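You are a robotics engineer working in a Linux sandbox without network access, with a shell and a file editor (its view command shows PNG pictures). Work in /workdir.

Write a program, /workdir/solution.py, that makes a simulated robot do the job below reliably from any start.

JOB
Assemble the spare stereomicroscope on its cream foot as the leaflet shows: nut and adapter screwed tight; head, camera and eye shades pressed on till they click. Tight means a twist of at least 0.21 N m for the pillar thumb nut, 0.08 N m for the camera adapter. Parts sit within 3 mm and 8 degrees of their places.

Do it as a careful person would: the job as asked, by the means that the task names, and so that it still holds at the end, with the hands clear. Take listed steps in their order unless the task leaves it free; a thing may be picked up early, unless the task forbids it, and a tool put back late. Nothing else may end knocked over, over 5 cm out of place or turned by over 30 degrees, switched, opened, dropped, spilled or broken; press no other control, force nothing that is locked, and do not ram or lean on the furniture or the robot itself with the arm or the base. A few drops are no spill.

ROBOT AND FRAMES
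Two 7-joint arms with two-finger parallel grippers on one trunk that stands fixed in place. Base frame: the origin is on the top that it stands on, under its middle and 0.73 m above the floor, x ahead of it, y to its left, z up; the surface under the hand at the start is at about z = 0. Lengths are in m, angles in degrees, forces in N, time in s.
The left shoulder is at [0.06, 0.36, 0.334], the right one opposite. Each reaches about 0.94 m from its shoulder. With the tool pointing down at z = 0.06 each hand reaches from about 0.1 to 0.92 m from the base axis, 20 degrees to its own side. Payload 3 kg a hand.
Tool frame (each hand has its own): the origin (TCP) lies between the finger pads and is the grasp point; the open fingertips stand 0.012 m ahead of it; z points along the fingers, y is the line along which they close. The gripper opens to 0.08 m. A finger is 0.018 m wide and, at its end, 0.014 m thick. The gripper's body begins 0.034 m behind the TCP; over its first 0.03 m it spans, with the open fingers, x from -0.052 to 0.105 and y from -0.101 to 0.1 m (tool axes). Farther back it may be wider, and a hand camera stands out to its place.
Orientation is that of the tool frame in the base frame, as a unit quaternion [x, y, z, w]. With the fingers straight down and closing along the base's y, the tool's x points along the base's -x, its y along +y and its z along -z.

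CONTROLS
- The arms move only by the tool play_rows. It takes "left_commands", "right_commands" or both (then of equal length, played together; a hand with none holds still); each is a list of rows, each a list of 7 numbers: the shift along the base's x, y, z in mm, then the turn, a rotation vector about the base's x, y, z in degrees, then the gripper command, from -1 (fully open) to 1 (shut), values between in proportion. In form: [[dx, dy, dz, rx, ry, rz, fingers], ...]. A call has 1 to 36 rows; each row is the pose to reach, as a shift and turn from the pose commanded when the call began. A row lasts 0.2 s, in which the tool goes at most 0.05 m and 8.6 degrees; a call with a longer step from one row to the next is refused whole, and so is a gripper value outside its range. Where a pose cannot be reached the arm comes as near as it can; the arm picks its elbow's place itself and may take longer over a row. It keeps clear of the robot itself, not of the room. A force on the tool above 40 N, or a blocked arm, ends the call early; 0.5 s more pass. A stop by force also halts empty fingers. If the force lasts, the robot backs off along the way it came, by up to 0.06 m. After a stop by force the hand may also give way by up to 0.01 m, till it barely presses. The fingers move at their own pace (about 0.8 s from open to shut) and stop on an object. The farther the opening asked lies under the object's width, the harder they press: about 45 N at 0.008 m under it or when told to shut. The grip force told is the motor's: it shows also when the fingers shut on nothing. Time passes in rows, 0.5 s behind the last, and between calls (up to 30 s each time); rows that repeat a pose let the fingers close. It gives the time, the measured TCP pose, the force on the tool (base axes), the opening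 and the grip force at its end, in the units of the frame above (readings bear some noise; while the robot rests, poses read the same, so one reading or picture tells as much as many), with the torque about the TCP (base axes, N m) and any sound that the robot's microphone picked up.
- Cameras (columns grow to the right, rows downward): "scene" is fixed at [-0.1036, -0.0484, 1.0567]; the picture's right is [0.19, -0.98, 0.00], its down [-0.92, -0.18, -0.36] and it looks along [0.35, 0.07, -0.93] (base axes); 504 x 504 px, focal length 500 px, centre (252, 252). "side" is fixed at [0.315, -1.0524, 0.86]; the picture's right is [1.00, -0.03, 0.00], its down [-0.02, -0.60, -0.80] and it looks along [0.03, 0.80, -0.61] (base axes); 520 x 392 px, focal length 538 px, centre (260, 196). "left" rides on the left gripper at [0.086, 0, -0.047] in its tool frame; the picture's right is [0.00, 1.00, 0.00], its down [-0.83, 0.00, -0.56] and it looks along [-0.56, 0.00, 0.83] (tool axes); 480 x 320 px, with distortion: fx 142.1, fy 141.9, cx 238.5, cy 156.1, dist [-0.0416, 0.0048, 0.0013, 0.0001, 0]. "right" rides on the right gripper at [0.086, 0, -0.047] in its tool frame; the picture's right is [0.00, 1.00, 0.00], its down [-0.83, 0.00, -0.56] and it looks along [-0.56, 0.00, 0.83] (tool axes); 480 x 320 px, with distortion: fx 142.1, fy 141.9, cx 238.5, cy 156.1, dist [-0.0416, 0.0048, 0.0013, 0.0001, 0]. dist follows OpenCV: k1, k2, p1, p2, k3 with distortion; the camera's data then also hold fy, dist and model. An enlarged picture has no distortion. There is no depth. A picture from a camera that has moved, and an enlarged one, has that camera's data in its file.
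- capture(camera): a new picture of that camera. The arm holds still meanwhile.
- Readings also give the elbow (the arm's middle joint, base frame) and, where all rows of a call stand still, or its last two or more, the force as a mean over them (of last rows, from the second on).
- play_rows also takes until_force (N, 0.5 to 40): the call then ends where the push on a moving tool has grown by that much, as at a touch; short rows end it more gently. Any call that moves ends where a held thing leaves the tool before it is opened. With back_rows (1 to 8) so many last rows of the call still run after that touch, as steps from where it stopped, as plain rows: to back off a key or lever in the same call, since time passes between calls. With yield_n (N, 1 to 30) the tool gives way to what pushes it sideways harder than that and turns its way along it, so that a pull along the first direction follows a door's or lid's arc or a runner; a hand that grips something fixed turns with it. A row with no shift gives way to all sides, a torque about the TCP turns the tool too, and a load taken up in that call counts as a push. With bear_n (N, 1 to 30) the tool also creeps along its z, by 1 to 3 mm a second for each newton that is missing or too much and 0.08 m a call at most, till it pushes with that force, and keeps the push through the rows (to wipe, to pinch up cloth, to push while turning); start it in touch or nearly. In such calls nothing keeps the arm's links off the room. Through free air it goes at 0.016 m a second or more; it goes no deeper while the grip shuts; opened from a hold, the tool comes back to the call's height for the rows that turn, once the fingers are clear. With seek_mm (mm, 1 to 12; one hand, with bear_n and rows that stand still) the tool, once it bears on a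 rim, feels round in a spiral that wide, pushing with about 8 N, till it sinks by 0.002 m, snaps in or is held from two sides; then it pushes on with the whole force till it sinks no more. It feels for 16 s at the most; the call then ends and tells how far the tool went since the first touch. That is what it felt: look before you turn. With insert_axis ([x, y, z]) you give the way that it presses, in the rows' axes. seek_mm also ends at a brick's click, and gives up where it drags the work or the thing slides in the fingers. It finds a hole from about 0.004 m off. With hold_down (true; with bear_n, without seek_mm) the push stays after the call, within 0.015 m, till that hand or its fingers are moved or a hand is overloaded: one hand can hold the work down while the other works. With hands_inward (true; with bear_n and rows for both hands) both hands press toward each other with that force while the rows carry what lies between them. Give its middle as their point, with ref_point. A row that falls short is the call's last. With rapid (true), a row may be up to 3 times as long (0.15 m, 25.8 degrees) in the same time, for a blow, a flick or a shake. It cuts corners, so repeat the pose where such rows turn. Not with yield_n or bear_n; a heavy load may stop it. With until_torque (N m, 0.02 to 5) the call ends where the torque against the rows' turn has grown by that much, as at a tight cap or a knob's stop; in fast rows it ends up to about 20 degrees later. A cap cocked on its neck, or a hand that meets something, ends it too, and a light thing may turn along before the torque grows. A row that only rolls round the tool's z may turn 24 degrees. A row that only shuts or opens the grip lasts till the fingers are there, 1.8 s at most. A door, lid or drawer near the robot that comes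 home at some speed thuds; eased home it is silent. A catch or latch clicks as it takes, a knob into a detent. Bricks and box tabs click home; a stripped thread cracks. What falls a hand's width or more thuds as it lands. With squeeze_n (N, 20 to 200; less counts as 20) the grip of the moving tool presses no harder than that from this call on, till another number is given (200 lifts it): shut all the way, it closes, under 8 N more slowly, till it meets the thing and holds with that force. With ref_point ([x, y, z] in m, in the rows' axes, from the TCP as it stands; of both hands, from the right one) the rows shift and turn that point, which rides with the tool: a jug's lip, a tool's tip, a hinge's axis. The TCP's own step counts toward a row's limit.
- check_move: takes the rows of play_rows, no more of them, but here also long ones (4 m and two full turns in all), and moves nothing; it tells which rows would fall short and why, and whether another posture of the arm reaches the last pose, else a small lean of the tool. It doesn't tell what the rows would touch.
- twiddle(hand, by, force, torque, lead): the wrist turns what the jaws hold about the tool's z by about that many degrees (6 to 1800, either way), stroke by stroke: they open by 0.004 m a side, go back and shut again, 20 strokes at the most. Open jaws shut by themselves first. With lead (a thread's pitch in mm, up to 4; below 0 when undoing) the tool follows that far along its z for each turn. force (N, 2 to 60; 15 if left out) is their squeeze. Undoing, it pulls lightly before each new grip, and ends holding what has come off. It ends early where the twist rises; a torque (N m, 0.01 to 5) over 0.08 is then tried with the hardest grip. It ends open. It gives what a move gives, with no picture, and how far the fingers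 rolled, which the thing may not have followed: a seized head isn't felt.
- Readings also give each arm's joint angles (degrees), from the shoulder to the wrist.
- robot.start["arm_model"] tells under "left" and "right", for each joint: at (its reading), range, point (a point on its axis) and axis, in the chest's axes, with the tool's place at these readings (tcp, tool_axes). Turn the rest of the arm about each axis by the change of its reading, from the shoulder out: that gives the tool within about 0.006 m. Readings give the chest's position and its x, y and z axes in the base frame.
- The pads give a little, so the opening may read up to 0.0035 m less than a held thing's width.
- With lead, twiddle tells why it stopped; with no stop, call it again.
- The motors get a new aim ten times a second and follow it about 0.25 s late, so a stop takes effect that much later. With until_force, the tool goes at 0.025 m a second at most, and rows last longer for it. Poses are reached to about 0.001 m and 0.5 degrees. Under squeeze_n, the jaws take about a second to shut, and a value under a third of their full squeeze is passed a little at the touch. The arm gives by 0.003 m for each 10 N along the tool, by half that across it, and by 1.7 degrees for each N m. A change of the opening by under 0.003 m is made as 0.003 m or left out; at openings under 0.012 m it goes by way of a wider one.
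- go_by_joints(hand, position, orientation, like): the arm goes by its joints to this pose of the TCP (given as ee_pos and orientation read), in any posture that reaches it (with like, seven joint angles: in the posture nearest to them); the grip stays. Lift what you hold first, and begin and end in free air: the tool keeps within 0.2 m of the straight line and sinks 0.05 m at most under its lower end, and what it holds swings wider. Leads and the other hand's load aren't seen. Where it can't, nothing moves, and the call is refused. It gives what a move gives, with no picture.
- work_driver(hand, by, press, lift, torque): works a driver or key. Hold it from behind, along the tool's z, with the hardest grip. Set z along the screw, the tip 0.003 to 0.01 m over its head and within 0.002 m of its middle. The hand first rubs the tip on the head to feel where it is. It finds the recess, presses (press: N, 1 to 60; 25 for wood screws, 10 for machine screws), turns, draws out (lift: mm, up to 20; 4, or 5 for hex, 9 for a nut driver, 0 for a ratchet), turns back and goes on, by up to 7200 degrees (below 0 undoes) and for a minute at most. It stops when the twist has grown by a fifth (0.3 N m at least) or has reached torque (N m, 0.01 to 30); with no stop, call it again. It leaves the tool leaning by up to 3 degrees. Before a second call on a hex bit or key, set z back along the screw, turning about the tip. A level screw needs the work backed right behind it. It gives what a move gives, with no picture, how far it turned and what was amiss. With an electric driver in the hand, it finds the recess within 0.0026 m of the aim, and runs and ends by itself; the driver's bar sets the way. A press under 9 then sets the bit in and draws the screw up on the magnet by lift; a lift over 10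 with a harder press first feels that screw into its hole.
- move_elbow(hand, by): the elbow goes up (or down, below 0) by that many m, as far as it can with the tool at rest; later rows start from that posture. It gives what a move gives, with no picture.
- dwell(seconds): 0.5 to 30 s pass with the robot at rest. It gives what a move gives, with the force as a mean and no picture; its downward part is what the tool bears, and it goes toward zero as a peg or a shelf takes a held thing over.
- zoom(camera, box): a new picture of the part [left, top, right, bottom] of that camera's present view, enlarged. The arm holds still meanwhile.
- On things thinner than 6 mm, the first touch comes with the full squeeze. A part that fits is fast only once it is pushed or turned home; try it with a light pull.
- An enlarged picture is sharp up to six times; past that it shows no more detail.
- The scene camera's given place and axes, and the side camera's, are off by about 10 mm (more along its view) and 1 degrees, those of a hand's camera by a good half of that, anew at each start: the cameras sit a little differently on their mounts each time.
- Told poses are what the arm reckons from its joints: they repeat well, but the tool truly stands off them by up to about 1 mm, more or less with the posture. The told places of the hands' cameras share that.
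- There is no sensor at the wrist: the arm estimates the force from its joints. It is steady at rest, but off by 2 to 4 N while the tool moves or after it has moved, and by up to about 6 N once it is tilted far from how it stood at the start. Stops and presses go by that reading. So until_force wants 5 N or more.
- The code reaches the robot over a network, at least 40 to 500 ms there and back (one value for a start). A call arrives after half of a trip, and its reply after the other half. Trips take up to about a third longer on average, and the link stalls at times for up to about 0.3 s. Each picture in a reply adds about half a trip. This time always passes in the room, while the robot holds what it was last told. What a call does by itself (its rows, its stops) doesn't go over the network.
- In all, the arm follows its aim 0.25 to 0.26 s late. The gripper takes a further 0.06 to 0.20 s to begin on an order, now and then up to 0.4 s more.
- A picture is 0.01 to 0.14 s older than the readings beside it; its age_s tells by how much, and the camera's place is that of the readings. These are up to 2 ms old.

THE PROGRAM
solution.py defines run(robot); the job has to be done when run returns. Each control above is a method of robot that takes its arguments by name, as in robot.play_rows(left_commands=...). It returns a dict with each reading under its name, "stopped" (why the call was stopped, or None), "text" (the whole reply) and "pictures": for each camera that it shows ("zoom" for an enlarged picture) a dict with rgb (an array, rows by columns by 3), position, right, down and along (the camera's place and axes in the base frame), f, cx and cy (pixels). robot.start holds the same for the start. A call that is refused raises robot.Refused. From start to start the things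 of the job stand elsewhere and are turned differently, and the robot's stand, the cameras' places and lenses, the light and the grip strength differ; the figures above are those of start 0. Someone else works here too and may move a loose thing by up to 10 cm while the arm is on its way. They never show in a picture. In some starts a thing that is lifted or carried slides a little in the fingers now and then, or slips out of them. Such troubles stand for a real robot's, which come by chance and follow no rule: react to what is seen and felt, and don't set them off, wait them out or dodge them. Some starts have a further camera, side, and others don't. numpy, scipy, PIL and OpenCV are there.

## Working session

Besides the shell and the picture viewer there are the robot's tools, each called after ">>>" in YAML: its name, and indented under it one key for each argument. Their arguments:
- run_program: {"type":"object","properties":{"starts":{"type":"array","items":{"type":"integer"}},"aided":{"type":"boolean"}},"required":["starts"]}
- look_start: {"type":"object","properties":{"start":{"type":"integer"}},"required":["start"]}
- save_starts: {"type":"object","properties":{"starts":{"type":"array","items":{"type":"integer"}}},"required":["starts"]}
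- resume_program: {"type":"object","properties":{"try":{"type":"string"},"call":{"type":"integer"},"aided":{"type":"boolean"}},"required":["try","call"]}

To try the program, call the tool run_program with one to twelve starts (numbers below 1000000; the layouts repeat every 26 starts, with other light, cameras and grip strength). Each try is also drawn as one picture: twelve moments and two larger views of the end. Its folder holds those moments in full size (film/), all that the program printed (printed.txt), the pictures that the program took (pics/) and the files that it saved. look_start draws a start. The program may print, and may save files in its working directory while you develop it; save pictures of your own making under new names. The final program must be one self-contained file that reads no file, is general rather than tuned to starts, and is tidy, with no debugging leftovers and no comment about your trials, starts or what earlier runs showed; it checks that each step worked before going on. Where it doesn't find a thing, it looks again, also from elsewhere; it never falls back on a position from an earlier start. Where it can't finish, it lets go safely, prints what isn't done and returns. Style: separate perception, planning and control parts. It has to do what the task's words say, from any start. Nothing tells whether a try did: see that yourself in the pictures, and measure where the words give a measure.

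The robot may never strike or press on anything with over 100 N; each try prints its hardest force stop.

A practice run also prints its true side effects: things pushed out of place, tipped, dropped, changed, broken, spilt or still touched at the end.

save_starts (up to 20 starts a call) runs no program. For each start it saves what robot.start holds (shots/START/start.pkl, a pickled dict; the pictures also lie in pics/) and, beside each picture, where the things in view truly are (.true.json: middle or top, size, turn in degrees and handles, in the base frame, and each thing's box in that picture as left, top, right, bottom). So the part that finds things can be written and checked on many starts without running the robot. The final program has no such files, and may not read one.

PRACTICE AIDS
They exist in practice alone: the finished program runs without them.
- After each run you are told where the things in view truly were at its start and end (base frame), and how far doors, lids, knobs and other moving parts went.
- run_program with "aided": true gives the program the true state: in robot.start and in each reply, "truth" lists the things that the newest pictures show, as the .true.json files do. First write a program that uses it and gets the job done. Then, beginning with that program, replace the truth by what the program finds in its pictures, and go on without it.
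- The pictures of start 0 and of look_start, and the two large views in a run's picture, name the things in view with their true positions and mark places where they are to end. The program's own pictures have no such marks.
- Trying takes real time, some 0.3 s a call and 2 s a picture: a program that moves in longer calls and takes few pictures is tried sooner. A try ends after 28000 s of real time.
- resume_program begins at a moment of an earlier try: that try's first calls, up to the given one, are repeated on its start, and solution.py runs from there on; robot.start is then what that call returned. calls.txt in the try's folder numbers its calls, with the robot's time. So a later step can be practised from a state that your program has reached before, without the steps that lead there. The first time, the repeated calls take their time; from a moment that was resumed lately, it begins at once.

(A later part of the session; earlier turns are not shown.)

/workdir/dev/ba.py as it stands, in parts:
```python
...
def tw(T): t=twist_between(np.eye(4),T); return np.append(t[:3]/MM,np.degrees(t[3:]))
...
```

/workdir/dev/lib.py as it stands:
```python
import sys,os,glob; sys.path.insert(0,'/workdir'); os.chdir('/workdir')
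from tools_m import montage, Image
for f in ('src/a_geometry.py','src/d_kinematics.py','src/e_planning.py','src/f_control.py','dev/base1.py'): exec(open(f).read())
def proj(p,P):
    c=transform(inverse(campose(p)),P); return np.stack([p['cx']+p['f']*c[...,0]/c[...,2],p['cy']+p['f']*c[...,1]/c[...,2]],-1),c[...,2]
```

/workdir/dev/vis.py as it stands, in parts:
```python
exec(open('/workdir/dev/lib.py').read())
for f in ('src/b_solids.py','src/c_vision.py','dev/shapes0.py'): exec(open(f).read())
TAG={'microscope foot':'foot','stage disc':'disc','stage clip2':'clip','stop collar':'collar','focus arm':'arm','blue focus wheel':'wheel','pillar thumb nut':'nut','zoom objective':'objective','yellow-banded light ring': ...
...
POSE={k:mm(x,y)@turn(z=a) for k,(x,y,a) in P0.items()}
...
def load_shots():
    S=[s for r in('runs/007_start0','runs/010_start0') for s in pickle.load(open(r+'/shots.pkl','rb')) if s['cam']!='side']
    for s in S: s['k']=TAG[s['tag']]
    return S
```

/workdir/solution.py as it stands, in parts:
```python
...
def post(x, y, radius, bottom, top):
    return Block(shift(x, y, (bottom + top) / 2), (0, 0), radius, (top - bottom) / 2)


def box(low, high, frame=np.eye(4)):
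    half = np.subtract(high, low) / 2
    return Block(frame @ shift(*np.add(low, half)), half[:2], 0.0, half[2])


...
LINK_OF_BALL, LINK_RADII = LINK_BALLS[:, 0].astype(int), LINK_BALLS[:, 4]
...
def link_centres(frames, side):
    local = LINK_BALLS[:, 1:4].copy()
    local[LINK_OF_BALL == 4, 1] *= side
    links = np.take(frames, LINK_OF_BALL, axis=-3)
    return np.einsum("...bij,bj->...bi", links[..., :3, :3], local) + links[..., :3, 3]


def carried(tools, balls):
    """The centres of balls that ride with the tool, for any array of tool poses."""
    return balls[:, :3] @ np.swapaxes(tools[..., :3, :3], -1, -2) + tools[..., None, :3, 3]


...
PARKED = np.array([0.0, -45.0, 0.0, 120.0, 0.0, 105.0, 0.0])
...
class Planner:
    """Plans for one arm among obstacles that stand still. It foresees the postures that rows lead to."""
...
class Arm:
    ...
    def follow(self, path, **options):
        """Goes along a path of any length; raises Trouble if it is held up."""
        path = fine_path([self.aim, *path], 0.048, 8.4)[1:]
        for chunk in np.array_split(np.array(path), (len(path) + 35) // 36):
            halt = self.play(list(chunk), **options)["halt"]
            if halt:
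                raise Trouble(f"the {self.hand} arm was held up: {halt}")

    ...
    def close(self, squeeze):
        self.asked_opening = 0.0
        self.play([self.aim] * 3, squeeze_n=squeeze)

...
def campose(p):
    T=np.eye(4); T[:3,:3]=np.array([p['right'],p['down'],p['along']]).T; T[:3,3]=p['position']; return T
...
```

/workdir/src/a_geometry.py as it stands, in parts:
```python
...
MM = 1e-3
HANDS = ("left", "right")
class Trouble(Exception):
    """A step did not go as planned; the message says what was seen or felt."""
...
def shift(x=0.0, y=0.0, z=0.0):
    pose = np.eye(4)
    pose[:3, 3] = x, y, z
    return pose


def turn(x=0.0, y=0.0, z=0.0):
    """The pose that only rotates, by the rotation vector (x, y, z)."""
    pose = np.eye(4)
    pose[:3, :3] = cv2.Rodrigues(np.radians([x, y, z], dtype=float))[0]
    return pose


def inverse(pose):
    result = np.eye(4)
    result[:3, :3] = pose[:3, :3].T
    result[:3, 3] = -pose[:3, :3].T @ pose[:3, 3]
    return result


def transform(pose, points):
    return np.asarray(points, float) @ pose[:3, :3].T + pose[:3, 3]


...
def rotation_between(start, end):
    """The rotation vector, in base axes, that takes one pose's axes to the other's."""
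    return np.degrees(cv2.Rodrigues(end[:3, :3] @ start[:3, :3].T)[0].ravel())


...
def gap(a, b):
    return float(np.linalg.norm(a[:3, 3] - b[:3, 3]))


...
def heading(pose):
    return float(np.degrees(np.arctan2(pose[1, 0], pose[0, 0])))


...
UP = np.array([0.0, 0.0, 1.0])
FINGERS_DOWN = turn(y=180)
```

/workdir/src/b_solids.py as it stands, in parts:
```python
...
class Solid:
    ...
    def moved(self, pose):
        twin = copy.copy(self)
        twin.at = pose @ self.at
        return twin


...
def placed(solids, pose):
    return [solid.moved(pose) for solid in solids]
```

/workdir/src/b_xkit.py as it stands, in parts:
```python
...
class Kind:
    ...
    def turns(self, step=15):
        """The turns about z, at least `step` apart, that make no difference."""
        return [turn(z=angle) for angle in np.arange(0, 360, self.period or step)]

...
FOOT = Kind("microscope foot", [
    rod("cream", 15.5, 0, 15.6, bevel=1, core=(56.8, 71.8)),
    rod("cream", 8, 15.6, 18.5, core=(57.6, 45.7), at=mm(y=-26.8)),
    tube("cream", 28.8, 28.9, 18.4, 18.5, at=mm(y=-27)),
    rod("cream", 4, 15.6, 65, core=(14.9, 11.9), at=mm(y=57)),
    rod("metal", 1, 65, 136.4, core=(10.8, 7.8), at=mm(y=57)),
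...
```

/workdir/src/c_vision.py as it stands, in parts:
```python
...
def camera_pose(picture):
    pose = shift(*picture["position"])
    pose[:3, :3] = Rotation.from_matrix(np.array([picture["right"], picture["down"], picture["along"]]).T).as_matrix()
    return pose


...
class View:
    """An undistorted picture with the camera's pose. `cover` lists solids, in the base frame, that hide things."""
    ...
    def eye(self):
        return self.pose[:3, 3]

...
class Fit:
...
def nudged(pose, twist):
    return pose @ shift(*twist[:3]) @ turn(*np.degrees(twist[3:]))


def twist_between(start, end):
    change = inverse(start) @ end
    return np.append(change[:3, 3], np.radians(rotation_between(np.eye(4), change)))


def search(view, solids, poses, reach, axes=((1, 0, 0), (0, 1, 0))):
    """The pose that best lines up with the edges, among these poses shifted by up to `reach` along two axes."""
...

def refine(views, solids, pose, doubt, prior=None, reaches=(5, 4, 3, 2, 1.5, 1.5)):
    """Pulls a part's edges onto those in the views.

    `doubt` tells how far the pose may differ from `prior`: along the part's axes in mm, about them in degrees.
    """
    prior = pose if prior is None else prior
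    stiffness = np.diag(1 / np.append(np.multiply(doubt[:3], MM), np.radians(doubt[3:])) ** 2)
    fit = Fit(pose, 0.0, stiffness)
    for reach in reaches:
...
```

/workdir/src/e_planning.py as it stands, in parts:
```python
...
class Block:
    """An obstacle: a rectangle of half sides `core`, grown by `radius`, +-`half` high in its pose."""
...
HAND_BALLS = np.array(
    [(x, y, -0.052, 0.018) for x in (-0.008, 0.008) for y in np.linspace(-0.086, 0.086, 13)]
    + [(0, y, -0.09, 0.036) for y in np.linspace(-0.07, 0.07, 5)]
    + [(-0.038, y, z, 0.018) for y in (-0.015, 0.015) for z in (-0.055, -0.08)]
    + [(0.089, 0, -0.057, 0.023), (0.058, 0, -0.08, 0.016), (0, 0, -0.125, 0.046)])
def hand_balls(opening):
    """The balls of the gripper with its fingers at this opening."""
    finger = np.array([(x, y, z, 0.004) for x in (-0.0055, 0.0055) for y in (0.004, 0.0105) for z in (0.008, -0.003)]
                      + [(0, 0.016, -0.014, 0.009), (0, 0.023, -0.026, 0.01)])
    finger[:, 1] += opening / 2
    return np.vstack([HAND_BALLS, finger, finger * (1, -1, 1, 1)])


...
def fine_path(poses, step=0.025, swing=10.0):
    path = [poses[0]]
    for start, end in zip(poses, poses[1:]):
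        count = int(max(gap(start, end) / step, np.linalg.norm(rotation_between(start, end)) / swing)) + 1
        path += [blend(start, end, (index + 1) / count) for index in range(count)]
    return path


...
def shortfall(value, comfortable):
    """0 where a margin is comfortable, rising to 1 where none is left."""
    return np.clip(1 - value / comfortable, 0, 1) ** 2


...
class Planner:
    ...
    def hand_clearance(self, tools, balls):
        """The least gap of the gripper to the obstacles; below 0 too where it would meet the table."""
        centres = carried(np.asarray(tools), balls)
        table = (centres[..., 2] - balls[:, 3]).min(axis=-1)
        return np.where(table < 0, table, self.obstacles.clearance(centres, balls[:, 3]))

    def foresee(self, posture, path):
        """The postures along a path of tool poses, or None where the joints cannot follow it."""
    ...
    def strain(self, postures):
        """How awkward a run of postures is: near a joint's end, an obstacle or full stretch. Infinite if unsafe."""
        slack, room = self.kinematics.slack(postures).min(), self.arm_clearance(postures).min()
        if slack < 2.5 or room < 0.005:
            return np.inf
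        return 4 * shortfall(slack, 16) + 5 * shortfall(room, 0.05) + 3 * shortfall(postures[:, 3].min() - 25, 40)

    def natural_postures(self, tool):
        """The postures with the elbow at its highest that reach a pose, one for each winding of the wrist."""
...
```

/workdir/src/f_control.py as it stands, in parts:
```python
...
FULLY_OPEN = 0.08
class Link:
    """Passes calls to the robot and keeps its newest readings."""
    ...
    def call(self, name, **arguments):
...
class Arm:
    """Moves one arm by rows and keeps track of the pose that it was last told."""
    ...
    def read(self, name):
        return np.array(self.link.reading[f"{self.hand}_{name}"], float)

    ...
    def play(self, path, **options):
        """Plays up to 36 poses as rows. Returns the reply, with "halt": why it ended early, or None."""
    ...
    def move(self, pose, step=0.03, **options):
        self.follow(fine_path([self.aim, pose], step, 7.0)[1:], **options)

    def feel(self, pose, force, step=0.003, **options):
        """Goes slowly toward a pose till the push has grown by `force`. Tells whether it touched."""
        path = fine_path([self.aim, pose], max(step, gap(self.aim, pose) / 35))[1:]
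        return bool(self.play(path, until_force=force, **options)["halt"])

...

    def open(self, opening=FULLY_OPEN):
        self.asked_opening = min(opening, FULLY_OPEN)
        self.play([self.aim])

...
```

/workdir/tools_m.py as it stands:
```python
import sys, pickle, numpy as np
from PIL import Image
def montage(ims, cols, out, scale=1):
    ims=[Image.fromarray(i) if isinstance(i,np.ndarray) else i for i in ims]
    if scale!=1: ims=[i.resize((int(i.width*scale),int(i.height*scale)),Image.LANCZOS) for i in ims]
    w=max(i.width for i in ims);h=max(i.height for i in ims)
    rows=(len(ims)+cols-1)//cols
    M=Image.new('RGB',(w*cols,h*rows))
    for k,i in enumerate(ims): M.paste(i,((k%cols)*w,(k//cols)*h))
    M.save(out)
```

```bash
cd /workdir && python - <<'E'
s=open('src/c_vision.py').read()
s=s.replace('''def refine(views, solids, pose, doubt, prior=None, reaches=(5, 4, 3, 2, 1.5, 1.5)):''','''def refine(views, solids, pose, doubt, prior=None, reaches=(5, 4, 3, 2, 1.5, 1.5)):''')
s+='''

def relocate(views, part, doubt, frame=None, reach=0.0, swings=(0,), axes=((1, 0, 0), (0, 1, 0))):
    """Finds a part near where it was thought to be. Its freedom is told along and about the axes of `frame`:
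    `doubt` as for refine, and a search by `reach` along two axes and by `swings` about the third."""
    frame = shift(*part.centre) if frame is None else frame
    relative = inverse(frame) @ part.pose
    solids, start = placed(part.kind.solids, relative), frame
    if reach:
        poses = [frame @ turn(*swing * np.cross(*axes)) for swing in swings]
        start = search(views[-1], solids, poses, reach, np.array(axes) @ frame[:3, :3].T).pose
    fit = refine(views, solids, start, doubt)
    return Fit(fit.pose @ relative, fit.support, fit.information)
'''
open('src/c_vision.py','w').write(s)
s=open('src/f_control.py').read()
a=s.index('    def feel(self'); b=s.index('    def open(self')
s=s[:a]+'''    def steered(self, pose):
        """The aim that takes the tool to a pose if it goes on lagging behind its aim as it does now."""
        aim = turn(*rotation_between(self.pose, self.aim)) @ pose
        aim[:3, 3] = pose[:3, 3] + (self.aim - self.pose)[:3, 3]
        return aim

    def settle(self, pose, within=0.3 * MM):
        """Goes to a pose and then takes out what friction leaves of the way."""
        self.move(pose)
        for _ in range(3):
            if gap(self.pose, pose) > within or np.linalg.norm(rotation_between(self.pose, pose)) > 0.3:
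                self.move(self.steered(pose))

    def feel(self, pose, force, step=0.003):
        """Goes slowly toward a pose till the push has grown by `force`. Returns the reply."""
        aim = self.steered(pose)
        return self.play(fine_path([self.aim, aim], max(step, gap(self.aim, aim) / 35))[1:], until_force=force)

'''+s[b:]
open('src/f_control.py','w').write(s)
E
cat > src/g_bench.py <<'E'

# ======================================================================================
# Planning: what is on the bench, and how a part gets from one place to another
# ======================================================================================

@dataclass(eq=False)
class Part:
    kind: Kind
    pose: np.ndarray

    @property
    def centre(self):
        return transform(self.pose, self.kind.centre)

    @property
    def solids(self):
        return placed(self.kind.solids, self.pose)

    @property
    def blocks(self):
        return [Block(s.at @ shift(z=(s.top + s.bottom) / 2), s.core, s.radius, (s.top - s.bottom) / 2)
                for s in self.solids if s.top - s.bottom > 0.5 * MM]


@dataclass
class Bench:
    room: list = field(default_factory=robot_stand)
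    fitted: list = field(default_factory=list)      # the foot, and the parts on it in their order
    loose: list = field(default_factory=list)

    @property
    def foot(self):
        return self.fitted[0]

    def parts(self, without=None):
        return [part for part in self.fitted + self.loose if part is not without]

    def blocks(self, without=None):
        return self.room + [block for part in self.parts(without) for block in part.blocks]

    def parent(self, step):
        return [part for part in self.fitted if part.kind is step.parent][step.which]

    def carry_along(self, part, pose):
        """Moves a fitted part to where it was seen, and the rest of the assembly with it."""
        change = pose @ inverse(part.pose)
        for other in self.fitted:
            other.pose = change @ other.pose


@dataclass
class Dock:
    """A place where a part is taken or left: its equivalent poses, and the straight way out of it."""
    poses: list
    way: np.ndarray
    length: float
    gape: float             # how much wider than the part the fingers are there


def table_dock(part):
    return Dock([part.pose @ t for t in part.kind.turns()], UP, 0.1, 14 * MM)


def seat_dock(step, parent):
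    seat = parent.pose @ step.seat
    return Dock([seat @ t for t in step.kind.turns()], seat[:3, 2], step.entry * MM + 0.06, 8 * MM)


@dataclass
class Approach:
    """How one arm comes to a dock with a certain grip."""
    cost: float
    dock: Dock
    choice: int             # which of the dock's poses
    posture: np.ndarray     # at the far end of the way


@dataclass
class Transfer:
    hand: str
    grip: Grip
    pick: Approach
    place: Approach

    @property
    def cost(self):
        return self.grip.cost + self.pick.cost + self.place.cost


def along(pose, way, length):
    return shift(*way * length) @ pose


def best_approach(planner, grip, dock, depth=0.0):
    """The least awkward way to bring a grip to within `depth` of a dock, or None."""
    balls = hand_balls(min(grip.width + dock.gape, FULLY_OPEN))
    body, fingers = balls[:len(HAND_BALLS)], balls[len(HAND_BALLS):]
    lengths = np.linspace(dock.length, depth, 7)
    options = []
    for choice, pose in enumerate(dock.poses):
        tool = pose @ grip.tool
        if tool[2, 2] > 0.3 or planner.hand_clearance(along(tool, dock.way, depth), balls) < 0.2 * MM:
            continue
        path = [along(tool, dock.way, length) for length in lengths]
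        body_room = planner.hand_clearance(path, body).min()
        finger_room = planner.hand_clearance(path[:-1] + [along(tool, dock.way, depth + 5 * MM)], fingers).min()
        if body_room > 3 * MM and finger_room > 1.5 * MM:
            options.append((4 * shortfall(body_room, 0.025) + 3 * shortfall(finger_room, 0.008), choice, path))
    best = None
    for crowding, choice, path in sorted(options, key=lambda option: option[0]):
        if best and crowding > best.cost - 0.1:
            break
        for posture in planner.natural_postures(path[0]):
            postures = planner.foresee(posture, path)
            cost = np.inf if postures is None else crowding + planner.strain(postures) + (posture[6] / 200) ** 2
            if cost < (best.cost if best else np.inf):
                best = Approach(float(cost), dock, choice, posture)
    return best


def best_transfer(planners, kind, source, target, depth=0.0):
    """The hand and the grip that suit both docks best, or None."""
    best = None
    for grip in sorted(kind.grips, key=lambda grip: grip.cost):
        for hand, planner in planners.items():
            if best and grip.cost > best.cost - 1:
                return best
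            pick = best_approach(planner, grip, source)
            place = pick and best_approach(planner, grip, target, depth)
            if place and (best is None or Transfer(hand, grip, pick, place).cost < best.cost):
                best = Transfer(hand, grip, pick, place)
    return best
E
cat > src/h_eyes.py <<'E'

# ======================================================================================
# Perception: the hand cameras
# ======================================================================================

PALM = rod("robot", 1, -100, -34, core=(29, 100))
PAD = rod("robot", 1, -11, 12.5, core=(9, 6.3))
KNUCKLE = rod("robot", 1, -36, -9, core=(10, 13))


def hand_solids(opening):
    return [PALM] + [solid.moved(shift(y=side * (opening / 2 + offset)))
                     for side in (1, -1) for solid, offset in ((PAD, 7 * MM), (KNUCKLE, 20 * MM))]


class HandCamera:
    """Takes enlarged pictures, and corrects the pose that is told with them by what calibration found."""

    def __init__(self, arm):
        self.arm = arm
        self.lens = arm.link.robot.start["pictures"][arm.hand]
        self.told_mounts = [inverse(arm.pose) @ camera_pose(self.lens)]
        self.correction = np.eye(4)

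    @property
    def mount(self):
        """The camera's pose in the tool frame."""
        first = self.told_mounts[0]
        return nudged(first, np.mean([twist_between(first, m) for m in self.told_mounts], axis=0)) @ self.correction

    def box_round(self, point, radius):
        """The part of the present picture that holds a ball."""
        x, y, z = transform(inverse(self.arm.pose @ self.mount), point)
        if z < 0.01:
            raise Trouble("the place to look at is behind the camera")
        square = min((x * x + y * y) / z ** 2, 4.0)
        bend = 1 + self.lens["dist"][0] * square + self.lens["dist"][1] * square ** 2
        middle = (self.lens["cx"], self.lens["cy"]) + self.lens["f"] * bend * np.array([x, y]) / z
        size = np.array(self.lens["rgb"].shape[1::-1])
        half = np.clip(radius * self.lens["f"] / z * np.sqrt(1 + square) / size[1], 1 / 12, 1 / 2) * size
        middle = np.clip(middle, half, size - half)
        return [int(round(edge)) for edge in (*middle - half, *middle + half)]

    def zoom(self, box, cover=()):
        picture = self.arm.link.call("zoom", camera=self.arm.hand, box=box)["pictures"]["zoom"]
        told = camera_pose(picture)
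        self.told_mounts.append(inverse(self.arm.pose) @ told)
        view = View(picture, told @ self.correction)
        view.cover = [*cover, *placed(hand_solids(self.arm.opening), self.tool_in(view))]
        return view

    def look(self, point, radius, cover=()):
        return self.zoom(self.box_round(point, radius), cover)

    def tool_in(self, view):
        return view.pose @ inverse(self.mount)

    def aimed(self, point, distance, bearing, slant, lean):
        """The tool pose from which the camera sees a point from `slant` off the vertical, with the tool at `lean`."""
        pose = turn(z=bearing) @ turn(y=-lean) @ FINGERS_DOWN
        back = (turn(z=bearing) @ turn(y=-slant))[:3, 2]
        pose[:3, 3] = point + distance * back - (pose @ self.mount)[:3, 3]
        return pose

    def calibrate(self, views, foot):
        """Finds the correction under which the foot stands in one place on the table in all the views."""
        fits = [refine([view], foot.kind.solids, view.foot, (8, 8, 15, 2, 2, 2)) for view in views]
        sightings = [(view.pose @ inverse(self.correction), inverse(view.pose) @ fit.pose,
                      np.linalg.cholesky(np.linalg.inv(np.linalg.inv(fit.information + np.eye(6)) + SIGHTING_SPREAD)).T)
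                     for view, fit in zip(views, fits)]

        def unpack(x):
            return nudged(np.eye(4), x[:6]), foot.pose @ shift(*x[6:8]) @ turn(z=np.degrees(x[8]))

        def misses(x):
            correction, place = unpack(x)
            return np.concatenate([weight @ twist_between(told @ correction @ seen, place)
                                   for told, seen, weight in sightings] + [x[:6] / MOUNT_SPREAD])

        result = least_squares(misses, np.zeros(9), loss="soft_l1", x_scale=0.01)
        self.correction, foot.pose = unpack(result.x)
        for view, (told, seen, _) in zip(views, sightings):
            view.pose = told @ self.correction
            view.foot = foot.pose
        return fits, np.abs(result.fun[:-6]).reshape(-1, 6).max(axis=1)


SIGHTING_SPREAD = np.diag(np.array([0.3 * MM] * 3 + [np.radians(0.08)] * 3) ** 2)
MOUNT_SPREAD = np.array([6 * MM, 6 * MM, 10 * MM] + [np.radians(0.8)] * 3)
E
cat > dev/t.py <<'E'
exec(open('/workdir/dev/ba.py').read())
for f in ('src/b_xkit.py','src/g_bench.py','src/h_eyes.py'): exec(open(f).read())
S=load_shots(); st=pickle.load(open('dev/ba.pkl','rb'))
class L: pass
start=pickle.load(open('shots/0/start.pkl','rb')); r=L(); r.start=start; link=Link(r)
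for h in HANDS:
  for sel in ((0,1,2,3,4),(0,2,4),(0,1,2),(5,6,7,8,9),(6,8,10)):
    L_=[s for s in S if s['k']=='foot' and s['cam']==h]
    if max(sel)>=len(L_): continue
    cam=HandCamera(Arm(link,h)); foot=Part(FOOT,POSE['foot']@mm(8,-6)@turn(z=3)); views=[]; t=time.time()
    for i in sel:
        s=L_[i]; v=View(s,camera_pose(s)@cam.correction); v.cover=placed(hand_solids(.08),cam.tool_in(v))
        first=not views
        poses=[shift(*v.pose[:3,2]*d*MM)@foot.pose@turn(z=a) for d in ((-18,-9,0,9,18) if first else (-6,0,6)) for a in ((-4,-2,0,2,4) if first else (0,))]
        f=search(v,FOOT.solids,poses,.025); v.foot=f.pose; views.append(v)
        fits,miss=cam.calibrate(views,foot)
    fits,miss=cam.calibrate(views,foot)
    print(h,sel,tw(cam.correction)-tw(st['cor'][h]),foot.pose[:2,3]*1000,round(heading(foot.pose),2),np.array([f.support for f in fits]),miss,round(time.time()-t,1))
    print('   at tcp',transform(cam.mount@inverse(cam.correction)@st['cor'][h]@inverse(cam.mount),[[0,0,0],[0,0,.1]])*1000-[[0,0,0],[0,0,100]])
E
time python dev/t.py
```

```text
left (0, 1, 2, 3, 4) [ 0.32 -0.72  0.57 -0.05 -0.04 -0.05] [369.69  78.15] -73.36 [0.75 0.66 0.68 0.72 0.68] [1.13 1.51 0.87 1.42 2.35] 1.4
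   at tcp [[-0.22 -0.29 -0.8 ]
 [-0.14 -0.18 -0.8 ]]
left (0, 2, 4) [ 0.69 -1.03  0.89 -0.09 -0.16  0.22] [369.71  78.24] -73.66 [0.75 0.68 0.68] [1.69 1.26 1.95] 0.7
   at tcp [[-0.26 -0.25 -1.16]
 [-0.09 -0.23 -1.16]]
left (0, 1, 2) [ 0.67 -0.4   0.1  -0.03 -0.08 -0.17] [369.72  78.21] -73.24 [0.75 0.66 0.68] [0.43 0.73 1.21] 0.8
   at tcp [[-0.24 -0.66 -0.26]
 [-0.19 -0.37 -0.26]]
left (5, 6, 7, 8, 9) [-0.3   0.44  0.56  0.13  0.02 -0.14] [369.69  78.38] -73.21 [0.68 0.64 0.75 0.65 0.67] [0.87 0.95 0.43 2.29 0.5 ] 1.3
   at tcp [[ 0.54  0.15 -0.43]
 [ 0.31  0.25 -0.43]]
left (6, 8, 10) [-0.83 -0.14 -0.5   0.01  0.12 -0.14] [369.85  78.45] -73.11 [0.64 0.65 0.68] [1.55 0.79 0.66] 0.7
   at tcp [[-0.41  0.51  0.31]
 [-0.43  0.47  0.31]]
right (0, 1, 2, 3, 4) [-0.43 -1.07  0.09 -0.16  0.04 -0.1 ] [370.74  78.34] -73.21 [0.71 0.75 0.66 0.71 0.69] [1.54 1.15 0.55 1.03 1.05] 1.3
   at tcp [[-0.69  0.3  -0.45]
 [-0.42  0.34 -0.45]]
right (0, 2, 4) [-1.06 -1.64  0.14 -0.24  0.14 -0.17] [370.63  78.33] -73.12 [0.7  0.66 0.69] [1.3  0.64 0.98] 0.7
   at tcp [[-1.06  0.72 -0.69]
 [-0.64  0.67 -0.69]]
right (0, 1, 2) [-1.05 -1.41  0.01 -0.22  0.14 -0.16] [370.7   78.36] -73.1 [0.7  0.75 0.66] [1.59 1.14 0.64] 0.8
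   at tcp [[-0.95  0.71 -0.49]
 [-0.57  0.67 -0.49]]
real	0m8.373s
user	0m8.301s
sys	0m0.220s
```

```bash
cd /workdir && cat > src/i_mover.py <<'E'

# ======================================================================================
# Control: taking the arms through the room
# ======================================================================================

@dataclass
class Load:
    part: Part
    grip: Grip
    in_tool: np.ndarray     # the part's pose in the tool frame


def other_hand(hand):
    return HANDS[1 - HANDS.index(hand)]


class Mover:
    """Routes one arm at a time through free air; the other one is parked meanwhile."""

    def __init__(self, link, bench):
        self.link, self.bench = link, bench
        self.arms = {hand: Arm(link, hand) for hand in HANDS}
        self.loads = {hand: None for hand in HANDS}

    def planner(self, hand, without=None, other_parked=True):
        other = self.arms[other_hand(hand)]
        frames = other.kinematics.frames(PARKED if other_parked else other.posture)
        gripper = hand_balls(FULLY_OPEN)[::3]
        centres = np.vstack([link_centres(frames, other.kinematics.side), carried(frames[-1], gripper)])
        posts = [post(x, y, r, z - r, z + r) for (x, y, z), r in zip(centres, np.append(LINK_RADII, gripper[:, 3]))]
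        return Planner(self.arms[hand].kinematics, self.bench.blocks(without) + posts)

    def planners(self, without=None):
        return {hand: self.planner(hand, without) for hand in HANDS}

    def balls(self, hand):
        balls, load = hand_balls(self.arms[hand].opening), self.loads[hand]
        if load is None:
            return balls
        hull = transform(load.in_tool, load.part.kind.hull[::len(load.part.kind.hull) // 40 + 1])
        return np.vstack([balls, np.column_stack([hull, np.full(len(hull), 3 * MM)])])

    def route(self, hand, posture):
        arm = self.arms[hand]
        path = self.planner(hand, other_parked=False).route(arm.posture, posture, self.balls(hand))
        if path is None:
            raise Trouble(f"the {hand} arm has no free way")
        arm.follow(path)
        if np.abs(arm.posture - posture).max() > 10:
            self.link.call("move_elbow", hand=hand, by=0.2)

    def park(self, hand):
        if gap(self.arms[hand].pose, self.arms[hand].kinematics.tool(PARKED)) > 0.03:
            self.route(hand, PARKED)

    def travel(self, hand, posture):
        self.park(other_hand(hand))
        self.route(hand, posture)

    def visit(self, hand, poses):
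        """Goes to the least awkward of some tool poses in free air. Tells whether one could be reached."""
        planner, options = self.planner(hand), []
        for pose in poses:
            if planner.hand_clearance(pose, self.balls(hand)) > 0.025:
                options += [(planner.strain(posture[None]) + np.abs(posture - self.arms[hand].posture).max() / 200, posture)
                            for posture in planner.natural_postures(pose)]
        for cost, posture in sorted(options, key=lambda option: option[0])[:3]:
            self.park(other_hand(hand))
            if cost < 5 and self.planner(hand, other_parked=False).route(self.arms[hand].posture, posture, self.balls(hand)):
                self.route(hand, posture)
                return True
        return False
E
cat > dev/job1.py <<'E'
import pickle,time,base64,zlib
np.set_printoptions(suppress=True,linewidth=220,precision=2)
def tw(T): t=twist_between(np.eye(4),T); return np.append(t[:3]/MM,np.degrees(t[3:])).round(1)
KINDS=[FOOT,DISC,CLIP,COLLAR,FOCUS_ARM,NUT,WHEEL,LIGHT,OBJECTIVE,ZOOM_RING,HEAD,ADAPTER,CAMERA,EYEPIECE,SHADE]
KN={k.name:k for k in KINDS}
LOG=[]
def keep(tag,view,items):
    LOG.append(dict(tag=tag,rgb=view.raw,f=view.focal,cx=view.centre[0],cy=view.centre[1],pose=view.pose.copy(),items=[(p.kind.name,p.pose.copy()) for p in items],extra=getattr(view,'extra',None)))
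_vi=View.__init__
def _init(s,picture,pose,cover=()): _vi(s,picture,pose,cover); s.raw=picture['rgb']
View.__init__=_init
NC=[0]; _call=Link.call
def call(s,name,**kw):
    NC[0]+=1; r=_call(s,name,**kw)
    std=('stopped','text','t','pictures','truth','halt')
    ex={k:v for k,v in r.items() if k not in std and not any(k.endswith(e) for e in('ee_pos','orientation','wrist_force','wrist_torque','width','gripper_force','joint angles','elbow','chest position','chest axes'))}
    if ex or r.get('stopped'): print('      #',NC[0],name,r.get('stopped'),ex)
    return r
Link.call=call
class Job:
    def __init__(s,robot):
        s.link=Link(robot); s.bench=Bench(); s.mover=Mover(s.link,s.bench); s.arms=s.mover.arms; s.cameras={h:HandCamera(a) for h,a in s.arms.items()}
    def dump(s):
        return dict(fitted=[(p.kind.name,p.pose) for p in s.bench.fitted],loose=[(p.kind.name,p.pose) for p in s.bench.loose],cams={h:(c.correction,[c.mount@inverse(c.correction)]*20) for h,c in s.cameras.items()},
           aims={h:(a.aim,a.asked_opening) for h,a in s.arms.items()},call=NC[0])
    def restore(s,d):
        s.bench.fitted=[Part(KN[n],p) for n,p in d['fitted']]; s.bench.loose=[Part(KN[n],p) for n,p in d['loose']]
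        for h in HANDS: s.cameras[h].correction,s.cameras[h].told_mounts=d['cams'][h]; s.arms[h].aim,s.arms[h].asked_opening=d['aims'][h]
        NC[0]=d['call']
    def calibrate(s,hand):
        cam,foot,views=s.cameras[hand],s.bench.foot,[]
        for bearing,slant,lean,dist in ((0,25,0,.28),(-70,45,5,.27),(-140,25,0,.28),(180,40,15,.25),(140,25,0,.22),(70,45,5,.27)):
            if not s.mover.visit(hand,[cam.aimed(foot.centre-(0,0,.03),d,bearing+b,slant,lean) for d in (dist,dist+.05) for b in (0,-20,20)]): print('no view',bearing); continue
            v=cam.look(foot.centre-(0,0,.02),.12); first=not views
            poses=[shift(*v.pose[:3,2]*d*MM)@foot.pose@turn(z=a) for d in ((-18,-9,0,9,18) if first else (-6,0,6)) for a in ((-4,-2,0,2,4) if first else (0,))]
            v.foot=search(v,FOOT.solids,poses,.025).pose; views.append(v); cam.calibrate(views,foot)
        fits,miss=cam.calibrate(views,foot)
        for v in views: keep('cal',v,[foot])
        print(hand,tw(cam.correction),foot.pose[:2,3]*1000,heading(foot.pose),np.array([f.support for f in fits]),miss)
    def cover(s,hand,without):
        load=s.mover.loads[hand]; c=[x for p in s.bench.parts(without) if np.linalg.norm(p.centre-without.centre)<.2 for x in p.solids]
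        if load and load.part is not without: c+=placed(load.part.kind.solids,s.arms[hand].pose@load.in_tool)
        return c
    def pick(s,T,part):
        hand,grip=T.hand,T.grip; arm,cam=s.arms[hand],s.cameras[hand]
        arm.asked_opening=min(grip.width+T.pick.dock.gape,.08)
        s.mover.travel(hand,T.pick.posture)
        v1=cam.look(part.centre,part.kind.radius+.02,s.cover(hand,part))
        f=relocate([v1],part,(5,5,.3,.1,.1,5),reach=.015,swings=(0,) if not part.kind.period and part.pose[2,2]>.9 else range(-12,13,4))
        print('  look1',tw(inverse(part.pose)@f.pose),round(f.support,2)); part.pose=f.pose; keep('pick1',v1,[part])
        tool=lambda: table_dock(part).poses[T.pick.choice]@grip.tool
        over=transform(part.pose,part.kind.hull)[:,2].max()-tool()[2,3]+.028
        arm.move(along(tool(),UP,over))
        v2=cam.look(part.centre,part.kind.radius+.008,s.cover(hand,part))
        f=relocate([v1,v2],part,(3,3,.5,.2,.2,3))
        print('  look2',tw(inverse(part.pose)@f.pose),round(f.support,2),'lag',tw(inverse(arm.aim)@arm.pose)); part.pose=f.pose; keep('pick2',v2,[part])
        arm.move(arm.steered(along(tool(),UP,over-.008)))
        print('  lag',tw(inverse(along(tool(),UP,over-.008))@arm.pose))
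        r=arm.feel(tool(),8,.005)
        print('  down',r['halt'],tw(inverse(tool())@arm.pose),arm.force)
        if r['halt']: raise Trouble('touched')
        before=arm.pose
        arm.close(60)
        print('  closed',arm.opening,grip.width,arm.read('gripper_force'),tw(inverse(before)@arm.pose),arm.force)
        in_tool=inverse(before)@table_dock(part).poses[T.pick.choice]
        s.bench.loose.remove(part); s.mover.loads[hand]=Load(part,grip,in_tool)
        arm.move(along(arm.aim,UP,.1))
        s.in_hand(hand,cam.look(transform(arm.pose@in_tool,part.kind.centre),part.kind.radius+.01),False)
    def in_hand(s,hand,view,take=True):
        load,cam=s.mover.loads[hand],s.cameras[hand]; tool=cam.tool_in(view); part=load.part; part.pose=tool@load.in_tool
        cover=view.cover; view.cover=placed(hand_solids(s.arms[hand].opening),tool)
        loose=relocate([view],part,(3,1,3,1,6,1),tool); tight=relocate([view],part,(.5,.7,.5,.3,.7,.3),tool); view.cover=cover
        print('  in hand loose',tw(inverse(tool)@loose.pose@inverse(load.in_tool)),round(loose.support,2),'tight',tw(inverse(tool)@tight.pose@inverse(load.in_tool)),round(tight.support,2))
        if take: load.in_tool=inverse(tool)@tight.pose
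        view.extra=(hand,tool,s.arms[hand].opening); keep('hand',view,[part])
    def bring(s,T,step):
        hand=T.hand; arm,cam,load=s.arms[hand],s.cameras[hand],s.mover.loads[hand]; parent=s.bench.parent(step)
        s.mover.travel(hand,T.place.posture)
        seat=lambda: seat_dock(step,parent).poses[T.place.choice]
        s.tool=tool=lambda h: seat()@mm(z=h)@inverse(load.in_tool)
        s.left=lambda: tw(inverse(seat())@arm.pose@load.in_tool)
        v1=cam.look(parent.centre,parent.kind.radius+.01,s.cover(hand,parent))
        f=relocate([v1],parent,(3,3,1,.3,.3,2),parent.pose,reach=.006,swings=(-3,0,3) if parent.kind.period else (0,))
        print('  parent1',tw(inverse(parent.pose)@f.pose),round(f.support,2)); parent.pose=f.pose; keep('par1',v1,[parent])
        arm.move(tool(step.entry+16))
        mouth=transform(seat(),(0,0,step.entry*MM-.01)); top=transform(arm.pose@load.in_tool,load.part.kind.centre)
        v2=cam.look((mouth+top)/2,load.part.kind.radius+.02,s.cover(hand,parent)); s.in_hand(hand,v2)
        f=relocate([v1,v2],parent,(2,2,1,.3,.3,2),parent.pose)
        print('  parent2',tw(inverse(parent.pose)@f.pose),round(f.support,2)); parent.pose=f.pose; keep('par2',v2,[parent])
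        for h in (9,4): arm.move(arm.steered(tool(step.entry+h))); print('  at',h,s.left(),arm.force)
    def leave(s,T,step):
        hand=T.hand; arm,cam,load=s.arms[hand],s.cameras[hand],s.mover.loads[hand]; part=load.part; parent=s.bench.parent(step)
        part.pose=parent.pose@step.seat; way=T.place.dock.way
        arm.open(load.grip.width+T.place.dock.gape); print('  opened',s.left(),arm.force)
        s.mover.loads[hand]=None; s.bench.fitted.append(part)
        arm.move(along(arm.aim,way,.03),step=.01); arm.asked_opening=.08; arm.move(along(arm.aim,way,.04+max(0,(step.entry-50)*MM)))
        s.check(hand,step,part)
    def check(s,hand,step,part):
        cam=s.cameras[hand]; parent=s.bench.parent(step)
        v=cam.look(part.centre,part.kind.radius+.025,s.cover(hand,part))
        f=relocate([v],part,(2,2,3,1,1,4),part.pose,reach=.006,axes=((0,1,0),(0,0,1)) if False else ((1,0,0),(0,1,0)))
        print('  CHECK',tw(inverse(part.pose)@f.pose),round(f.support,2)); keep('check',v,s.bench.fitted)
    def plan(s,step):
        best=None; t=time.time()
        for part in [p for p in s.bench.loose if p.kind is step.kind]:
            T=best_transfer(s.mover.planners(part),step.kind,table_dock(part),seat_dock(step,s.bench.parent(step)),.027 if step.action=='slide' else 0)
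            if T and (best is None or T.cost<best[0].cost): best=T,part
        T=best[0]; print(step.kind.name,T.hand,'grip',tw(T.grip.tool@FINGERS_DOWN),'cost',round(T.grip.cost,1),round(T.pick.cost,1),round(T.place.cost,1),T.pick.posture.round(),T.place.posture.round(),round(time.time()-t,1),'s')
        return best
def start0(j):
    j.bench.room+=[box((-1,.04+.41+.19,0),(1.5,2,2)),box((.485+.24,-2,0),(2,2,2)),box((0,-.22,-.2),(.3,.22,0.003),shift(.51,.03)@turn(y=-55))]
    P=lambda k,x,y,a=0,o=np.eye(4): Part(k,mm(x,y)@turn(z=a)@o)
    j.bench.fitted=[P(FOOT,371,78,-73)]
    j.bench.loose=[P(DISC,323,276),P(CLIP,454,213,159,mm(-13.5)),P(CLIP,402,358,-118,mm(-13.5)),P(COLLAR,403,270,-174),P(FOCUS_ARM,448,479,-96,mm(y=47.4)),P(WHEEL,335,396),P(WHEEL,258,377),P(LIGHT,198,-97),P(OBJECTIVE,211,-288),
      P(ZOOM_RING,323,-235),P(EYEPIECE,196,0),P(EYEPIECE,431,-185),P(NUT,227,194),P(HEAD,295,-129,-80,mm(y=9.5)),P(ADAPTER,120,-105,119,mm(z=14.2)@turn(y=-90)@mm(z=-20.5)),P(CAMERA,407,-371),P(SHADE,451,-121),P(SHADE,527,-205)]
def finish(states):
    pickle.dump(LOG,open('log.pkl','wb')); pickle.dump(states,open('states.pkl','wb'))
E
cat > dev/exp1.py <<'E'
def run(robot):
    j=Job(robot); start0(j); states={}
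    try:
        for h in HANDS: j.mover.park(h)
        for h in HANDS: j.calibrate(h)
        cam=j.cameras['right']; L=shift(.51,.03)@turn(y=-55)
        j.mover.visit('right',[cam.aimed(transform(L,(.15,.05,0)),.25,b,55,20) for b in (0,10,-10)])
        for u,v in ((.21,-.035),(.21,-.11),(.13,.17),(.13,.03),(.13,-.11),(.05,-.07),(.05,-.17),(.21,.04)): keep('leaf',cam.look(transform(L,(u,v+.02,0)),.045),[])
        for i,step in enumerate(LEAFLET[:5]):
            states[i]=j.dump(); print('== step',i,'call',NC[0])
            T,part=j.plan(step); j.pick(T,part); j.bring(T,step); arm=j.arms[T.hand]
            r=arm.feel(j.tool(27 if step.action=='slide' else -3),6,.002); print('  felt',r['halt'],j.left(),arm.force)
            j.leave(T,step)
        states[5]=j.dump()
    finally: finish(states)
E
cat > mk.sh <<'E'
#!/bin/bash
cd /workdir; cat src/[a-i]_*.py "$@" > solution.py
E
./mk.sh dev/job1.py dev/exp1.py
python - <<'E'
from PIL import Image
import json
for f in ('scene','side'): print([ (t['name'],t['centre']) for t in json.load(open(f'/workdir/shots/0/pics/000_{f}.true.json'))['things']][:3])
exec(open('/workdir/dev/lib.py').read())
s=pickle.load(open('shots/0/start.pkl','rb')); p=s['pictures']['side']; C=campose(p)
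for u,v in((357,268),(296,325),(330,240)):
    r=C[:3,:3]@[(u-p['cx'])/p['f'],(v-p['cy'])/p['f'],1]; print(C[:3,3]+r*(0.012-C[2,3])/r[2])
E
```

```text
[('microscope foot', [0.371, 0.078, 0.076]), ('stage disc', [0.323, 0.276, 0.005]), ('stage clip', [0.454, 0.213, 0.009])]
[('microscope foot', [0.371, 0.078, 0.076]), ('stage disc', [0.323, 0.276, 0.005]), ('stage clip', [0.454, 0.213, 0.009])]
[ 0.56 -0.21  0.01]
[ 0.41 -0.36  0.01]
[ 0.51 -0.11  0.01]
```

```bash
cd /workdir && sed -i 's/P(SHADE,527,-205)/P(SHADE,557,-221)/' dev/job1.py && ./mk.sh dev/job1.py dev/exp1.py && python -c "
import runpy; runpy.run_path('solution.py')"
```

```text
(no output)
```

>>> run_program:
  starts: [0]
  aided: true

```text
start 0: the program crashed; ended at 196 s after 125 calls; force stops 0; side effects: ms collar is still touched; picture: runs/011_start0/film.png
truly, at the start (base frame, m): microscope foot middle [0.371, 0.078, 0.076], turned -73.0 degrees; stage disc middle [0.323, 0.276, 0.005], turned 160.0 degrees; stage clip middle [0.454, 0.213, 0.009], turned 159.0 degrees; stage clip middle [0.402, 0.358, 0.009], turned -118.0 degrees; stop collar middle [0.403, 0.27, 0.012], turned -174.0 degrees; focus arm middle [0.448, 0.479, 0.024], turned -96.0 degrees; blue focus wheel middle [0.335, 0.396, 0.01], turned 88.0 degrees; blue focus wheel middle [0.258, 0.377, 0.01], turned 79.0 degrees; yellow-banded light ring middle [0.198, -0.097, 0.018], turned 168.0 degrees; zoom objective middle [0.211, -0.288, 0.044], turned 174.0 degrees; ribbed zoom ring middle [0.323, -0.235, 0.01], turned -22.0 degrees; eyepiece middle [0.196, 0.0, 0.025], turned 167.0 degrees; eyepiece middle [0.431, -0.185, 0.025], turned -43.0 degrees; pillar thumb nut middle [0.227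, 0.194, 0.01], turned 163.0 degrees; binocular head middle [0.295, -0.129, 0.035], turned -80.0 degrees; camera adapter middle [0.12, -0.105, 0.015], turned 119.0 degrees
truly, at the end (base frame, m): microscope foot middle [0.371, 0.078, 0.076], turned -73.0 degrees; stage disc middle [0.345, 0.07, 0.021], turned -168.0 degrees; stage clip middle [0.343, 0.108, 0.029], turned -73.0 degrees; stage clip middle [0.363, 0.038, 0.029], turned 107.0 degrees; stop collar middle [0.323, 0.242, 0.012], turned -146.0 degrees; focus arm middle [0.448, 0.479, 0.024], turned -96.0 degrees; blue focus wheel middle [0.335, 0.396, 0.01], turned 88.0 degrees; blue focus wheel middle [0.258, 0.377, 0.01], turned 79.0 degrees; yellow-banded light ring middle [0.198, -0.097, 0.018], turned 168.0 degrees; zoom objective middle [0.211, -0.288, 0.044], turned 174.0 degrees; ribbed zoom ring middle [0.323, -0.235, 0.01], turned -22.0 degrees; eyepiece middle [0.196, 0.0, 0.025], turned 167.0 degrees; eyepiece middle [0.431, -0.185, 0.025], turned -43.0 degrees; pillar thumb nut middle [0.227, 0.194, 0.01], turned 163.0 degrees; binocular head middle [0.295, -0.129, 0.035], turned -80.0 degrees; camera adapter middle [0.12, -0.105, 0.015], turned 119.0 degrees
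ght joints allow a turn about the tool's z of": [200.0, -190.0]}
  opened [ 0.1  0.2  1.1 -0.2 -0.   0.2] [-0.4 -0.4  1.7]
      # 116 play_rows None {"right joints allow a turn about the tool's z of": [200.0, -190.0]}
      # 117 play_rows None {"right joints allow a turn about the tool's z of": [200.0, -190.0]}
      # 118 zoom None {'3.67 times; it has an f, cx and cy of its own': ''}
  CHECK [-1.  -0.2 -0.8 -0.3 -0.   0.1] 0.63
== step 3 call 118
stop collar right grip [ 0.  0. 26.  0. 45.  0.] cost 2.2 0.1 1.4 [ 69.  40.  -3.  98. -68.  40. -65.] [ 61.  31.   1.  90. -30.  94. -37.] 0.2 s
      # 119 play_rows None {"right joints allow a turn about the tool's z of": [180.0, -140.0]}
      # 120 move_elbow None {'right hand out of reach, approached as far as the arm can': 'row 1'}
      # 121 zoom None {'4.76 times; it has an f, cx and cy of its own': ''}
  look1 [-0.2  0.2 -0.   0.   0.   0.5] 0.59
      # 122 play_rows None {"right joints allow a turn about the tool's z of": [180.0, -150.0]}
      # 123 zoom None {'4.05 times; it has an f, cx and cy of its own': ''}
  look2 [ 0.  0. -0.  0.  0. -0.] 0.26 lag [ 0.6 -0.3  0.  -0.3  0.4  0.2]
      # 124 play_rows None {"right joints allow a turn about the tool's z of": [180.0, -150.0]}
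  lag [-0.4  0.5 -0.3  0.1 -0.3 -0.3]
      # 125 play_rows stopped in row 4 (right hand): the force on the tool changed by as much as was asked; the commanded pose now lies on the row's line, as far along as the tool got {"right joints allow a turn about the tool's z of": [170.0, -150.0], 'stopped in row 4 (right hand)': "the force on the tool changed by as much as was asked; the commanded pose now lies on the row's line, as far along as the tool got"}
  down stopped in row 4 (right hand): the force on the tool changed by as much as was asked; the commanded pose now lies on the row's line, as far along as the tool got [ 1.5 -1.  -1.7  0.1 -0.5 -0.2] [-2.5 -2.1  3. ]
Traceback (most recent call last):
  File "solution.py", line 1338, in run
    T,part=j.plan(step); j.pick(T,part); j.bring(T,step); arm=j.arms[T.hand]
                         ~~~~~~^^^^^^^^
  File "solution.py", line 1271, in pick
    if r['halt']: raise Trouble('touched')
                  ^^^^^^^^^^^^^^^^^^^^^^^^
<run_path>.Trouble: touched
```

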